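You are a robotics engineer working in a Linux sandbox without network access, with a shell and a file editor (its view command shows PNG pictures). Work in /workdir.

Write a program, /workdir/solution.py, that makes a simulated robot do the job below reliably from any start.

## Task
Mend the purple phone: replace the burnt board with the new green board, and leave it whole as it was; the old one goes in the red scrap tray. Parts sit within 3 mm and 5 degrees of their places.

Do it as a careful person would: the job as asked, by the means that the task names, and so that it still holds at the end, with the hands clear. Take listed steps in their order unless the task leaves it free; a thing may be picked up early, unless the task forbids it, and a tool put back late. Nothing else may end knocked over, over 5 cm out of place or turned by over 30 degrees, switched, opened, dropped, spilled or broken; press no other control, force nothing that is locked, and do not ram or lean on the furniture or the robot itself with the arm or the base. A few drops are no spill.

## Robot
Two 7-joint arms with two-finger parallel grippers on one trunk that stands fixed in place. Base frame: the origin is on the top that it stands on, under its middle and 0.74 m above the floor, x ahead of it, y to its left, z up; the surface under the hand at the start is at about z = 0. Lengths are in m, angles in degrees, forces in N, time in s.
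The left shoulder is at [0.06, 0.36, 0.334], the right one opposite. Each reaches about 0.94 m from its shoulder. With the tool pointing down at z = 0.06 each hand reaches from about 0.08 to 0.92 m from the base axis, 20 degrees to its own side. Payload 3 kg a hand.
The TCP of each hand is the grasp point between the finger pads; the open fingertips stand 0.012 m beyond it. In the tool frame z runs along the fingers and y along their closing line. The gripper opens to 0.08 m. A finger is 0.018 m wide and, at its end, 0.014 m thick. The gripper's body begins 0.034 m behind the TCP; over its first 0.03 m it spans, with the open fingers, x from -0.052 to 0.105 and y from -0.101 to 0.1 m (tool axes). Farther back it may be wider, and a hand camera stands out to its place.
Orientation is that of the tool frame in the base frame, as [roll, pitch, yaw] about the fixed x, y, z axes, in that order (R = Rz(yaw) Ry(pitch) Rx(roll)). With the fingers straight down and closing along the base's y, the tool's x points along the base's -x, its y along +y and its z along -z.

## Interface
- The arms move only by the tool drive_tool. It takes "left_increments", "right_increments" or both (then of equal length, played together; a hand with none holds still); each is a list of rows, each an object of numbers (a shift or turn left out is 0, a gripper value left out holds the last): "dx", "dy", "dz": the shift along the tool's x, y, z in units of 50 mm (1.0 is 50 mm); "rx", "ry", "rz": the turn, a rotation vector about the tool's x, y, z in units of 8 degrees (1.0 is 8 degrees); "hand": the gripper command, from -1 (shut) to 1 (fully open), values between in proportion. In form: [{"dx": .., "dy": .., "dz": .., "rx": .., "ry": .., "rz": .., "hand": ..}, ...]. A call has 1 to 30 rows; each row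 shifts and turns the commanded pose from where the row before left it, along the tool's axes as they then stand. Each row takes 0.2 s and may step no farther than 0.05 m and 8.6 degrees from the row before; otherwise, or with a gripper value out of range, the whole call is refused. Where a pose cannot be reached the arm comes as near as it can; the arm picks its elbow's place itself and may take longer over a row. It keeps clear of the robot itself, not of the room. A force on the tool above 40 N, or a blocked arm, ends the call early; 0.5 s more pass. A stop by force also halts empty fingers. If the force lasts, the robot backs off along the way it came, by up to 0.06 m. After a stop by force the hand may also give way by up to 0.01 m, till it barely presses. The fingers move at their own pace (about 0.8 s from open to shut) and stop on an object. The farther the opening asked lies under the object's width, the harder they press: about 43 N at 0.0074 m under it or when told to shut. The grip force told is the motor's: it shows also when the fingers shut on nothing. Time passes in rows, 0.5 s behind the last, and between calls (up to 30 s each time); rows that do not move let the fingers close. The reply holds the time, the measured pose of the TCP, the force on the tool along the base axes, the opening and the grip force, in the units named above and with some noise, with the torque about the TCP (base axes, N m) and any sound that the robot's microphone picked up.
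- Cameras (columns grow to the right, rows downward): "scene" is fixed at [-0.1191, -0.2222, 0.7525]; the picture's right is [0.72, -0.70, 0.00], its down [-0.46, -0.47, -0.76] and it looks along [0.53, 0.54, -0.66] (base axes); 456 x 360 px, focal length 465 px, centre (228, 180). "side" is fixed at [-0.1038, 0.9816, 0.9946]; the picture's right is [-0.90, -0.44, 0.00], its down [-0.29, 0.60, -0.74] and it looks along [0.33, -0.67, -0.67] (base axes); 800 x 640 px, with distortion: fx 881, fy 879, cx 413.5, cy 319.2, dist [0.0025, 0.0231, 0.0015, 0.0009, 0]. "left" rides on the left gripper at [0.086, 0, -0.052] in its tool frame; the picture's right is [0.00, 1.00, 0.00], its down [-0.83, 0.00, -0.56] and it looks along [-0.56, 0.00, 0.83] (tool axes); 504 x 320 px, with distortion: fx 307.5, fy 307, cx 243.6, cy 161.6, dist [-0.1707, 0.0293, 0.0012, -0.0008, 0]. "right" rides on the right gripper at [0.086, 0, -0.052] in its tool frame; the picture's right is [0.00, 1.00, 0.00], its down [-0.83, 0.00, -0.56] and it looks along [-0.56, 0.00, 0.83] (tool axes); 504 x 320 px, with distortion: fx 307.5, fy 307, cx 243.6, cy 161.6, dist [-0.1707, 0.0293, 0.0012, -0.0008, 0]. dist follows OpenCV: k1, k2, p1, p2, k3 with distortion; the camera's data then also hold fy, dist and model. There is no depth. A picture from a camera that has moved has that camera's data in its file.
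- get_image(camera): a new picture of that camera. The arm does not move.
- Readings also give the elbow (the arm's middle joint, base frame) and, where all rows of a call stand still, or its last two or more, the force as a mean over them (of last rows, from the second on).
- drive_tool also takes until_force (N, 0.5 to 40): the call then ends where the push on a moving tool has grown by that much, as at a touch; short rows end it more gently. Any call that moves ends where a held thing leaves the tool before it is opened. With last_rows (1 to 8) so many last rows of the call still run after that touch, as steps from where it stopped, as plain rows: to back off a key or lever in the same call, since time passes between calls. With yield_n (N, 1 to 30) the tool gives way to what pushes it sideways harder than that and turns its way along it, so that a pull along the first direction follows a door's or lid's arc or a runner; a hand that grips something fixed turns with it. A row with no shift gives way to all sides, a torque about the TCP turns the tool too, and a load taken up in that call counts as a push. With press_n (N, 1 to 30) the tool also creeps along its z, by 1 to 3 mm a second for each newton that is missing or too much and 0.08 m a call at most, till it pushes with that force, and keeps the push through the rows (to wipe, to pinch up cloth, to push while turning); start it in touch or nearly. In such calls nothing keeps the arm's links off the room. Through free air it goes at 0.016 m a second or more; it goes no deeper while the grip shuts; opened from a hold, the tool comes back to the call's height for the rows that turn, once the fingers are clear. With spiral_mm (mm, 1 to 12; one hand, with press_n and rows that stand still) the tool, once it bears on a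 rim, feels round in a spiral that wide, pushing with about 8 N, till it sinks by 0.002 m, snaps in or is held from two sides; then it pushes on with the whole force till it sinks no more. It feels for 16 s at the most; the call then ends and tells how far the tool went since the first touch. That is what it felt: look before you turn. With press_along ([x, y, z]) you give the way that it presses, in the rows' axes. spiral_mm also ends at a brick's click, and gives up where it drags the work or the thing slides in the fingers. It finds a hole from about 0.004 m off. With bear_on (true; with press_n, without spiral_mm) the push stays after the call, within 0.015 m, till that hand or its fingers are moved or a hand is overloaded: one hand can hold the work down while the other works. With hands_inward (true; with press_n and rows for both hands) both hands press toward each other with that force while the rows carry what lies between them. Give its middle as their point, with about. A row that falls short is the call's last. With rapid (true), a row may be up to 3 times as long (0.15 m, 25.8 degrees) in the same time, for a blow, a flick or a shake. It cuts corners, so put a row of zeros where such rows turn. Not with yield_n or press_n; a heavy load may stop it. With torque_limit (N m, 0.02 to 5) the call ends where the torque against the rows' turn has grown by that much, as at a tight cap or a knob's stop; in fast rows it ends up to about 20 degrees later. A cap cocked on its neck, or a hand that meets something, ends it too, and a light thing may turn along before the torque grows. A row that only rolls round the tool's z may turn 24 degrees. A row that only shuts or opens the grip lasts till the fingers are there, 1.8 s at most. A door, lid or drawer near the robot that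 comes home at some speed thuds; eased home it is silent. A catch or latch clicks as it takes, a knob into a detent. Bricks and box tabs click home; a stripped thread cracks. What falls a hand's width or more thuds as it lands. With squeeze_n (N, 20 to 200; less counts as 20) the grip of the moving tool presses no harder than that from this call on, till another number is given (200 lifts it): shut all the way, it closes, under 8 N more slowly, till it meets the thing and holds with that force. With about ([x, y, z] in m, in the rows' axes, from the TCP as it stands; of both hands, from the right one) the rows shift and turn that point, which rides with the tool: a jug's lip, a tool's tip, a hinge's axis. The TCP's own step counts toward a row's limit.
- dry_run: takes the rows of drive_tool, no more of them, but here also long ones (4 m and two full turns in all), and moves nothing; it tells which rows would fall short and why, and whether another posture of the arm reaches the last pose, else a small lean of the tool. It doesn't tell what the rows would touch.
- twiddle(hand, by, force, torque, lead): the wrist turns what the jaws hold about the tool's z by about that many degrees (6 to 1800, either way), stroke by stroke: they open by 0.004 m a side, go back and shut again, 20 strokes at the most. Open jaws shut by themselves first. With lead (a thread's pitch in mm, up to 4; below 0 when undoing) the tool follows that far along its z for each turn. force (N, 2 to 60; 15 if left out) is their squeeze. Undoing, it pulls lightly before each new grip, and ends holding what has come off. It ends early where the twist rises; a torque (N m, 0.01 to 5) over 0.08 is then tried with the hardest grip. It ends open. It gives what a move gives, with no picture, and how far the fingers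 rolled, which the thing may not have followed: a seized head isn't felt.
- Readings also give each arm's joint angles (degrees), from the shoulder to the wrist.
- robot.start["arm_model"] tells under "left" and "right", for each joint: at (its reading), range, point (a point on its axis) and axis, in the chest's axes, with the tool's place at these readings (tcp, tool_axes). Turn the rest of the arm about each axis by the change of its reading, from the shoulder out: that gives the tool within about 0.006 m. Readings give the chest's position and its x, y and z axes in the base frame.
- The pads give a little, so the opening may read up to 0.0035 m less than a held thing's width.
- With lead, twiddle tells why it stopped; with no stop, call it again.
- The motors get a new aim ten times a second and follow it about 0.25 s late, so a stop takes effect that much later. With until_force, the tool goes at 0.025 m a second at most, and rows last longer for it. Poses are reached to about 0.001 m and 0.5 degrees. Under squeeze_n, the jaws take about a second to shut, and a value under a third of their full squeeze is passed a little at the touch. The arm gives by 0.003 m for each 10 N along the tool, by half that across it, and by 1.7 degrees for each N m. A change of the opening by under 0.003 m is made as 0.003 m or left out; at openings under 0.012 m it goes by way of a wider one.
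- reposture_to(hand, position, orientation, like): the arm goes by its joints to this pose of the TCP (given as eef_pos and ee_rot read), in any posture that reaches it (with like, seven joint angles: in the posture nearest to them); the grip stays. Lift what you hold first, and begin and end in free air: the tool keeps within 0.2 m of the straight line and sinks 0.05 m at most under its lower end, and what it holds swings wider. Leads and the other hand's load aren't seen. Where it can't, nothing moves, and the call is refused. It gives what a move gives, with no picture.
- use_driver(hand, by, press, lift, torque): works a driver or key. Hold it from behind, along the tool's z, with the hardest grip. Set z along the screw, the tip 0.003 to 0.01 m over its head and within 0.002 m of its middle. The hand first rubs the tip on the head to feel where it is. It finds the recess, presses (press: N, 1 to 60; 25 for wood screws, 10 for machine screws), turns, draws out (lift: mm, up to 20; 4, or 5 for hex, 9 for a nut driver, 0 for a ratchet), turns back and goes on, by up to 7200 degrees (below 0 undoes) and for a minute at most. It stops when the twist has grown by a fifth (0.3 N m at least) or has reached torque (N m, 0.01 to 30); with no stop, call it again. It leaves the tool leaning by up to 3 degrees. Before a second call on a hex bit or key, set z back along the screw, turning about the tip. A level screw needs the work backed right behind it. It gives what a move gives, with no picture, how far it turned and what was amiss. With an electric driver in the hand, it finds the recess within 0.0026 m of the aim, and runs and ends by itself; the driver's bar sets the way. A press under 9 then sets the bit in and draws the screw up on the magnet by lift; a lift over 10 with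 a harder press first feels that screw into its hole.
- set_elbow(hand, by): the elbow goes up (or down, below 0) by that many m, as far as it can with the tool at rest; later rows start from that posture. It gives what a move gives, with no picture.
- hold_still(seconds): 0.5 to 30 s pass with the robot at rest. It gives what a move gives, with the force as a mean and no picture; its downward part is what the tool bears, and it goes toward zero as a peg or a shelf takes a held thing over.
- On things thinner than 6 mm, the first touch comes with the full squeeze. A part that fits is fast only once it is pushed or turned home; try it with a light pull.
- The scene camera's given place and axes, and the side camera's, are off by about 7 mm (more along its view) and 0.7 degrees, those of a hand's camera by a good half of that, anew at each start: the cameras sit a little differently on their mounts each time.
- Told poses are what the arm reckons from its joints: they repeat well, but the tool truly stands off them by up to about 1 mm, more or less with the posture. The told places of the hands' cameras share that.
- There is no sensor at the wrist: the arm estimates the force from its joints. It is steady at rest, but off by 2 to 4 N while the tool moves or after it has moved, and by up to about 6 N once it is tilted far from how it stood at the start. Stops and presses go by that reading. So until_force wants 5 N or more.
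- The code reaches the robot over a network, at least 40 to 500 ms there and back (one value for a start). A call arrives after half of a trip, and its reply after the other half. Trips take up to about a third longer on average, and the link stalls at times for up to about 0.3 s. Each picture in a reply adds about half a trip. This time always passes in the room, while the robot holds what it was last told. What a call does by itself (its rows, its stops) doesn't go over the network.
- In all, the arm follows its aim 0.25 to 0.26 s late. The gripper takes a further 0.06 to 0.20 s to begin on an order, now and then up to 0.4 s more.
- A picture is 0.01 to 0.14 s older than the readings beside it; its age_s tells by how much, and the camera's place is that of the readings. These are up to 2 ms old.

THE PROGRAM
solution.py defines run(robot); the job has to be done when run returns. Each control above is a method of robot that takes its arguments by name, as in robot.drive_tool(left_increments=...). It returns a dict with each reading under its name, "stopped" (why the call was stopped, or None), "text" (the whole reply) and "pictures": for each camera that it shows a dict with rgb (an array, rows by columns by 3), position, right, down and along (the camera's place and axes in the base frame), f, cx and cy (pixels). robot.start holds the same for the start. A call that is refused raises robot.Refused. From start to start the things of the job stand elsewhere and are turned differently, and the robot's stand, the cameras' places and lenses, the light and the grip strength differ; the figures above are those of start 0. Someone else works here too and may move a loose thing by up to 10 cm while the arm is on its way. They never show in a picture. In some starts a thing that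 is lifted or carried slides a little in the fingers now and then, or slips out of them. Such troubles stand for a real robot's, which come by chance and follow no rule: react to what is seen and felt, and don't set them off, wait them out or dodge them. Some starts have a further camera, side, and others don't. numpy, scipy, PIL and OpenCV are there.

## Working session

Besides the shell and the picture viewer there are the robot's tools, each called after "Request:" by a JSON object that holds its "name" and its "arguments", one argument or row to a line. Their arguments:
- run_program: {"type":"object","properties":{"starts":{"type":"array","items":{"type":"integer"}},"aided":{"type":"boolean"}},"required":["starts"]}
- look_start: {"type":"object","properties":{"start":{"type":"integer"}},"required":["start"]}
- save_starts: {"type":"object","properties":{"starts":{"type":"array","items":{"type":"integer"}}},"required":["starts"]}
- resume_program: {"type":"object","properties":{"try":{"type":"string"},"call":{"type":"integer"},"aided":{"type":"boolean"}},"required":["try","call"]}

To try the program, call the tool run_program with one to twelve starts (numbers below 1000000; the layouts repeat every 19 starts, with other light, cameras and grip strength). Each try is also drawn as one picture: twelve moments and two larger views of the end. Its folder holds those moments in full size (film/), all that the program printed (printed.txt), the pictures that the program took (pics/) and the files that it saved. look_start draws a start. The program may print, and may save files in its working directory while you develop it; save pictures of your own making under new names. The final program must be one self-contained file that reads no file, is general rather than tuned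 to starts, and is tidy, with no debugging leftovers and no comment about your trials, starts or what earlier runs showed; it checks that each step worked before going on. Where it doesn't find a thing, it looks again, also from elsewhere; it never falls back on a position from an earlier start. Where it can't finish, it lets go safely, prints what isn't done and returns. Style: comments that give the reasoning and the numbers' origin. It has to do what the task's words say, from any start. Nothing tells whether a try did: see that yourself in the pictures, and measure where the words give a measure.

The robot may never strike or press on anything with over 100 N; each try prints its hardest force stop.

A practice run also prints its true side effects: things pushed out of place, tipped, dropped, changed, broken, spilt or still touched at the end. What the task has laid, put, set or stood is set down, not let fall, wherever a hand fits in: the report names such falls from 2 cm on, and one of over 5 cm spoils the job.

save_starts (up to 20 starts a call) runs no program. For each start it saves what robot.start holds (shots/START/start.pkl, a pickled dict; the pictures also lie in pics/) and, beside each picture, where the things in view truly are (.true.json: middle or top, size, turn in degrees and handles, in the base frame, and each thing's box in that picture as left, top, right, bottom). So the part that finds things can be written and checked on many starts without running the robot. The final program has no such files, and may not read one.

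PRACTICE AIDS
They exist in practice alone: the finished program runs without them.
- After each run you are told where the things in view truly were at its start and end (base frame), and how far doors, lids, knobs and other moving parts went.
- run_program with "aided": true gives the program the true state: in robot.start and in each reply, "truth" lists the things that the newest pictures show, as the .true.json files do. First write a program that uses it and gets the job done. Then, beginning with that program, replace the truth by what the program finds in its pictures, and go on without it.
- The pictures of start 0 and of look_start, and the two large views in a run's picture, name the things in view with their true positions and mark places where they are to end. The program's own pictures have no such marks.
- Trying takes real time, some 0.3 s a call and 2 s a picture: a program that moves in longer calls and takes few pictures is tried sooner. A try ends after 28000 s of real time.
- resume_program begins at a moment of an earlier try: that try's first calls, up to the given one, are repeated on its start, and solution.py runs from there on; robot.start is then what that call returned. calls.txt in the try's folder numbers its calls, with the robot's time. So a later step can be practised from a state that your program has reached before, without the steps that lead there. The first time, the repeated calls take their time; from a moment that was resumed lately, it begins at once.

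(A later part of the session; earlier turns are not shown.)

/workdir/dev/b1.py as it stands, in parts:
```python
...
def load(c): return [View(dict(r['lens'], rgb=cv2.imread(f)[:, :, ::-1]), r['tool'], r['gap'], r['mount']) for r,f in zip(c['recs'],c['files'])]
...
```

Request:
{"name": "run_program", "arguments": {
  "starts": [2012,2013,2014,2015,2016,2017,2018]
}}

```text
start 2012: the program ran to its end; ended at 533 s after 346 calls; force stops 0; side effects: none; picture: runs/091_start2012/film.png
truly, at the start (base frame, m): new green board middle [0.292, 0.204, 0.016], turned -79.0 degrees; purple back cover middle [0.325, 0.05, 0.035], turned -90.0 degrees; scrap top [0.38, 0.205, 0.004], turned -90.0 degrees; leaflet middle [0.552, 0.034, 0.133], turned -93.0 degrees; red scrap tray middle [0.38, 0.205, 0.01], turned -90.0 degrees; port board rest middle [0.289, 0.203, 0.007], turned -79.0 degrees
truly, at the end (base frame, m): new green board middle [0.28, 0.049, 0.034], turned -90.0 degrees; purple back cover middle [0.324, 0.05, 0.035], turned -90.0 degrees; burnt board middle [0.379, 0.206, 0.007], turned -89.0 degrees; scrap top [0.38, 0.208, 0.004], turned -90.0 degrees; clamped phone middle [0.328, 0.05, 0.019], turned -90.0 degrees; leaflet middle [0.552, 0.034, 0.133], turned -93.0 degrees; port board rest middle [0.289, 0.203, 0.007], turned -79.0 degrees; red scrap tray middle [0.38, 0.208, 0.01], turned -90.0 degrees; green battery cell middle [0.324, -0.355, 0.013], turned -90.0 degrees; green battery cell middle [0.362, -0.355, 0.013], turned -90.0 degrees; green battery cell middle [0.286, -0.355, 0.013], turned -90.0 degrees
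battery: it left the fingers; trying again
The phone is whole with its new board, and the burnt one is in the scrap tray.

start 2013: the program ran to its end; ended at 341 s after 282 calls; force stops 0; side effects: none; picture: runs/091_start2013/film.png
truly, at the start (base frame, m): new green board middle [0.283, 0.231, 0.016], turned -112.0 degrees; purple back cover middle [0.325, 0.05, 0.035], turned -90.0 degrees; scrap top [0.38, 0.205, 0.004], turned -90.0 degrees; leaflet middle [0.586, 0.052, 0.133], turned -93.0 degrees; red scrap tray middle [0.38, 0.205, 0.01], turned -90.0 degrees; clamped phone middle [0.329, 0.05, 0.019], turned -90.0 degrees
truly, at the end (base frame, m): new green board middle [0.28, 0.049, 0.034], turned -89.0 degrees; purple back cover middle [0.324, 0.049, 0.035], turned -89.0 degrees; burnt board middle [0.38, 0.205, 0.007], turned -90.0 degrees; scrap top [0.38, 0.206, 0.004], turned -90.0 degrees; clamped phone middle [0.328, 0.049, 0.019], turned -89.0 degrees; red scrap tray middle [0.38, 0.206, 0.01], turned -90.0 degrees; port board rest middle [0.281, 0.232, 0.007], turned -112.0 degrees; leaflet middle [0.586, 0.052, 0.133], turned -93.0 degrees; green battery cell middle [0.324, -0.355, 0.013], turned -90.0 degrees; green battery cell middle [0.286, -0.355, 0.013], turned -90.0 degrees; green battery cell middle [0.362, -0.355, 0.013], turned -90.0 degrees
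The phone is whole with its new board, and the burnt one is in the scrap tray.

start 2014: the program ran to its end; ended at 418 s after 319 calls; force stops 0; side effects: none; picture: runs/091_start2014/film.png
truly, at the start (base frame, m): new green board middle [0.239, 0.234, 0.016], turned -79.0 degrees; purple back cover middle [0.325, 0.1, 0.035], turned -90.0 degrees; scrap top [0.38, 0.255, 0.004], turned -90.0 degrees; leaflet middle [0.582, 0.171, 0.133], turned -93.0 degrees; red scrap tray middle [0.38, 0.255, 0.01], turned -90.0 degrees; clamped phone middle [0.329, 0.1, 0.019], turned -90.0 degrees; port board rest middle [0.237, 0.234, 0.007], turned -79.0 degrees
truly, at the end (base frame, m): new green board middle [0.281, 0.099, 0.034], turned -90.0 degrees; purple back cover middle [0.325, 0.1, 0.035], turned -90.0 degrees; burnt board middle [0.38, 0.256, 0.007], turned -90.0 degrees; scrap top [0.38, 0.255, 0.004], turned -90.0 degrees; clamped phone middle [0.329, 0.1, 0.019], turned -90.0 degrees; port board rest middle [0.237, 0.234, 0.007], turned -79.0 degrees; red scrap tray middle [0.38, 0.255, 0.01], turned -90.0 degrees; leaflet middle [0.582, 0.171, 0.133], turned -93.0 degrees; green battery cell middle [0.324, -0.305, 0.013], turned -90.0 degrees; green battery cell middle [0.362, -0.305, 0.013], turned -90.0 degrees; green battery cell middle [0.286, -0.305, 0.013], turned -90.0 degrees; white cell rest middle [0.305, -0.305, 0.003], turned -90.0 degrees
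speaker: the fingers closed to 28 mm; trying again
The phone is whole with its new board, and the burnt one is in the scrap tray.

start 2015: the program ran to its end; ended at 405 s after 324 calls; force stops 0; side effects: none; picture: runs/091_start2015/film.png
truly, at the start (base frame, m): new green board middle [0.255, 0.213, 0.016], turned -77.0 degrees; purple back cover middle [0.325, 0.05, 0.035], turned -90.0 degrees; scrap top [0.38, 0.205, 0.004], turned -90.0 degrees; leaflet middle [0.562, -0.013, 0.133], turned -86.0 degrees; red scrap tray middle [0.38, 0.205, 0.01], turned -90.0 degrees; port board rest middle [0.253, 0.212, 0.007], turned -77.0 degrees
truly, at the end (base frame, m): new green board middle [0.281, 0.049, 0.034], turned -90.0 degrees; purple back cover middle [0.325, 0.049, 0.035], turned -90.0 degrees; burnt board middle [0.381, 0.206, 0.007], turned -90.0 degrees; scrap top [0.38, 0.206, 0.004], turned -90.0 degrees; clamped phone middle [0.329, 0.049, 0.019], turned -90.0 degrees; red scrap tray middle [0.38, 0.206, 0.01], turned -90.0 degrees; port board rest middle [0.253, 0.212, 0.007], turned -77.0 degrees; leaflet middle [0.562, -0.013, 0.133], turned -86.0 degrees; green battery cell middle [0.324, -0.355, 0.013], turned -90.0 degrees; green battery cell middle [0.286, -0.355, 0.013], turned -90.0 degrees; green battery cell middle [0.362, -0.355, 0.013], turned -90.0 degrees; white cell rest middle [0.305, -0.355, 0.003], turned -90.0 degrees; green battery cell middle [0.248, -0.355, 0.013], turned -90.0 degrees
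battery: it left the fingers; trying again
The phone is whole with its new board, and the burnt one is in the scrap tray.

start 2016: the program ran to its end; ended at 380 s after 312 calls; force stops 0; side effects: none; picture: runs/091_start2016/film.png
truly, at the start (base frame, m): new green board middle [0.246, 0.309, 0.016], turned -95.0 degrees; purple back cover middle [0.325, 0.15, 0.035], turned -90.0 degrees; scrap top [0.38, 0.305, 0.004], turned -90.0 degrees; leaflet middle [0.591, 0.198, 0.133], turned -95.0 degrees; red scrap tray middle [0.38, 0.305, 0.01], turned -90.0 degrees; port board rest middle [0.243, 0.309, 0.007], turned -95.0 degrees; clamped phone middle [0.329, 0.15, 0.019], turned -90.0 degrees
truly, at the end (base frame, m): new green board middle [0.281, 0.149, 0.034], turned -90.0 degrees; purple back cover middle [0.325, 0.149, 0.035], turned -90.0 degrees; burnt board middle [0.381, 0.306, 0.007], turned -90.0 degrees; scrap top [0.38, 0.305, 0.004], turned -90.0 degrees; clamped phone middle [0.329, 0.149, 0.019], turned -90.0 degrees; red scrap tray middle [0.38, 0.305, 0.01], turned -90.0 degrees; port board rest middle [0.243, 0.309, 0.007], turned -95.0 degrees; leaflet middle [0.591, 0.198, 0.133], turned -95.0 degrees; green battery cell middle [0.324, -0.255, 0.013], turned -90.0 degrees; green battery cell middle [0.362, -0.255, 0.013], turned -90.0 degrees; white cell rest middle [0.305, -0.255, 0.003], turned -90.0 degrees
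new board: it has to be gripped anew
The phone is whole with its new board, and the burnt one is in the scrap tray.

start 2017: the program ran to its end; ended at 332 s after 279 calls; force stops 0; side effects: none; picture: runs/091_start2017/film.png
truly, at the start (base frame, m): new green board middle [0.234, 0.17, 0.016], turned -102.0 degrees; purple back cover middle [0.325, 0.05, 0.035], turned -90.0 degrees; scrap top [0.38, 0.205, 0.004], turned -90.0 degrees; leaflet middle [0.564, 0.005, 0.133], turned -97.0 degrees; red scrap tray middle [0.38, 0.205, 0.01], turned -90.0 degrees
truly, at the end (base frame, m): new green board middle [0.281, 0.049, 0.034], turned -89.0 degrees; purple back cover middle [0.325, 0.049, 0.035], turned -90.0 degrees; burnt board middle [0.381, 0.205, 0.007], turned -90.0 degrees; scrap top [0.38, 0.205, 0.004], turned -90.0 degrees; clamped phone middle [0.329, 0.049, 0.019], turned -90.0 degrees; port board rest middle [0.232, 0.171, 0.007], turned -102.0 degrees; red scrap tray middle [0.38, 0.205, 0.01], turned -90.0 degrees; leaflet middle [0.564, 0.005, 0.133], turned -97.0 degrees; green battery cell middle [0.324, -0.355, 0.013], turned -90.0 degrees; green battery cell middle [0.286, -0.355, 0.013], turned -90.0 degrees; green battery cell middle [0.362, -0.355, 0.013], turned -90.0 degrees; white cell rest middle [0.305, -0.355, 0.003], turned -90.0 degrees; green battery cell middle [0.248, -0.355, 0.013], turned -90.0 degrees
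The phone is whole with its new board, and the burnt one is in the scrap tray.

start 2018: the program ran to its end; ended at 355 s after 306 calls; force stops 0; side effects: none; picture: runs/091_start2018/film.png
truly, at the start (base frame, m): new green board middle [0.312, 0.245, 0.016], turned -60.0 degrees; purple back cover middle [0.325, 0.05, 0.035], turned -90.0 degrees; scrap top [0.165, 0.187, 0.004], turned 65.0 degrees; leaflet middle [0.561, 0.027, 0.133], turned -88.0 degrees; port board rest middle [0.31, 0.244, 0.007], turned -60.0 degrees; clamped phone middle [0.329, 0.05, 0.019], turned -90.0 degrees
truly, at the end (base frame, m): new green board middle [0.28, 0.049, 0.034], turned -90.0 degrees; purple back cover middle [0.324, 0.049, 0.035], turned -90.0 degrees; burnt board middle [0.165, 0.187, 0.007], turned -115.0 degrees; scrap top [0.165, 0.188, 0.004], turned 65.0 degrees; clamped phone middle [0.328, 0.049, 0.019], turned -90.0 degrees; leaflet middle [0.561, 0.027, 0.133], turned -88.0 degrees; port board rest middle [0.31, 0.244, 0.007], turned -60.0 degrees; red scrap tray middle [0.165, 0.188, 0.01], turned 65.0 degrees; green battery cell middle [0.324, -0.355, 0.013], turned -90.0 degrees; green battery cell middle [0.286, -0.355, 0.013], turned -90.0 degrees; green battery cell middle [0.362, -0.355, 0.013], turned -90.0 degrees; white cell rest middle [0.305, -0.355, 0.003], turned -90.0 degrees; green battery cell middle [0.248, -0.355, 0.013], turned -90.0 degrees
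The phone is whole with its new board, and the burnt one is in the scrap tray.
```

```bash
cd /workdir; cat > dev/sheet2.py <<'E'
# per try: the last views with open fingers over the phone (after battery, after aerial, after cover)
import sys,glob,json,cv2,numpy as np
tiles=[]
for d in sorted(sum((glob.glob(f'/workdir/runs/{r}_start*') for r in sys.argv[1:]),[])):
    p=sorted(glob.glob(d+'/pics/*_right.png'))
    pos=np.array([json.load(open(x[:-3]+'json'))['position'] for x in p])
    over=np.abs(pos[:,1]-pos[-1,1])<0.006
    ends=[i for i in range(len(p)) if over[i] and (i==len(p)-1 or not over[i+1])]
    for i in ends[-3:]:
        im=cv2.resize(cv2.imread(p[i])[20:320,110:390],(187,200),interpolation=cv2.INTER_AREA)
        cv2.putText(im,d.split('start')[-1],(3,14),0,0.5,(0,255,255),1); tiles.append(im)
n=9
while len(tiles)%n: tiles.append(tiles[0]*0)
cv2.imwrite('/workdir/tmp/a.png',np.vstack([np.hstack(tiles[i:i+n]) for i in range(0,len(tiles),n)]))
E
python dev/sheet2.py 090 091; cmp solution.py tmp/final_v13.py && echo same
```

```text
same
```

View /workdir/tmp/a.png

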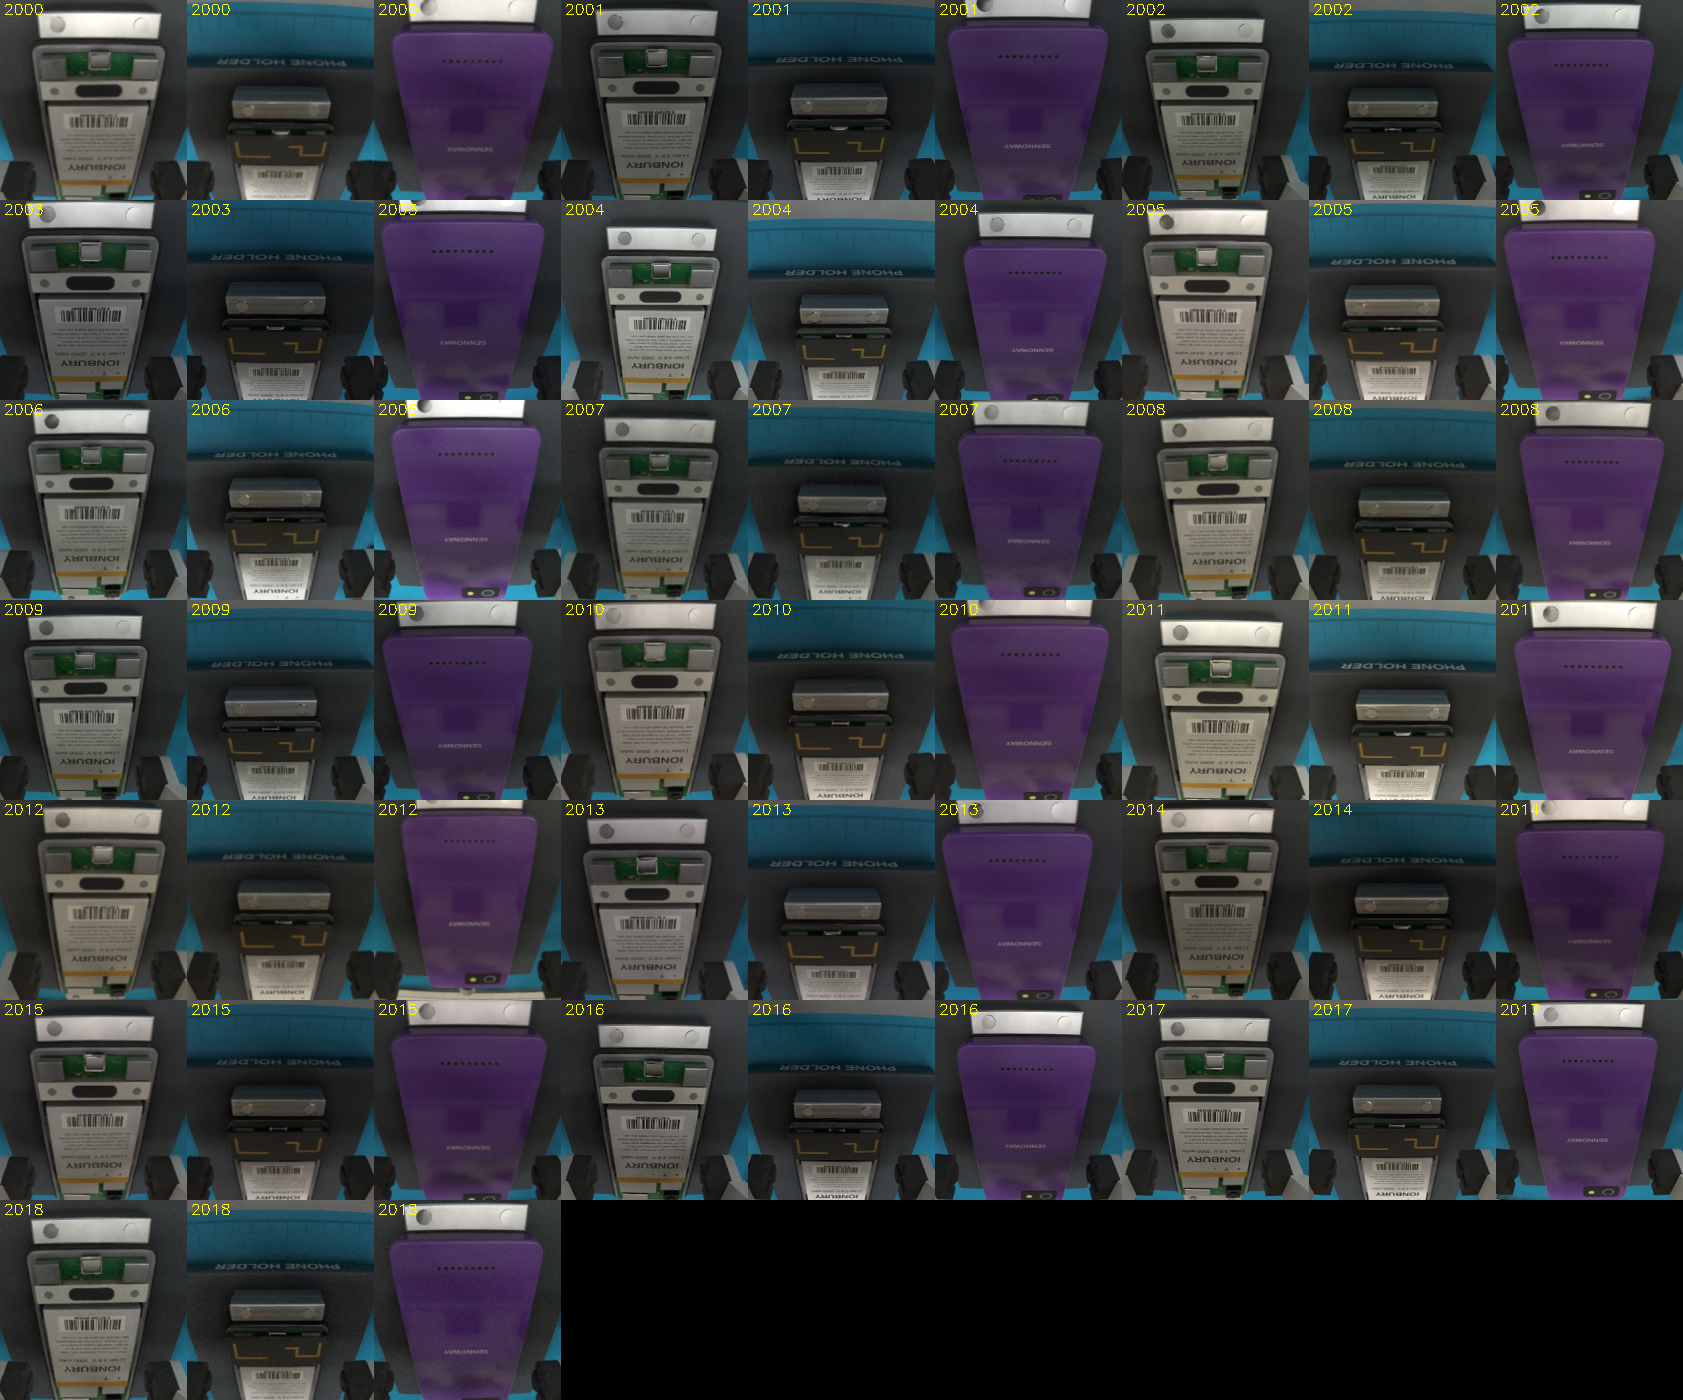

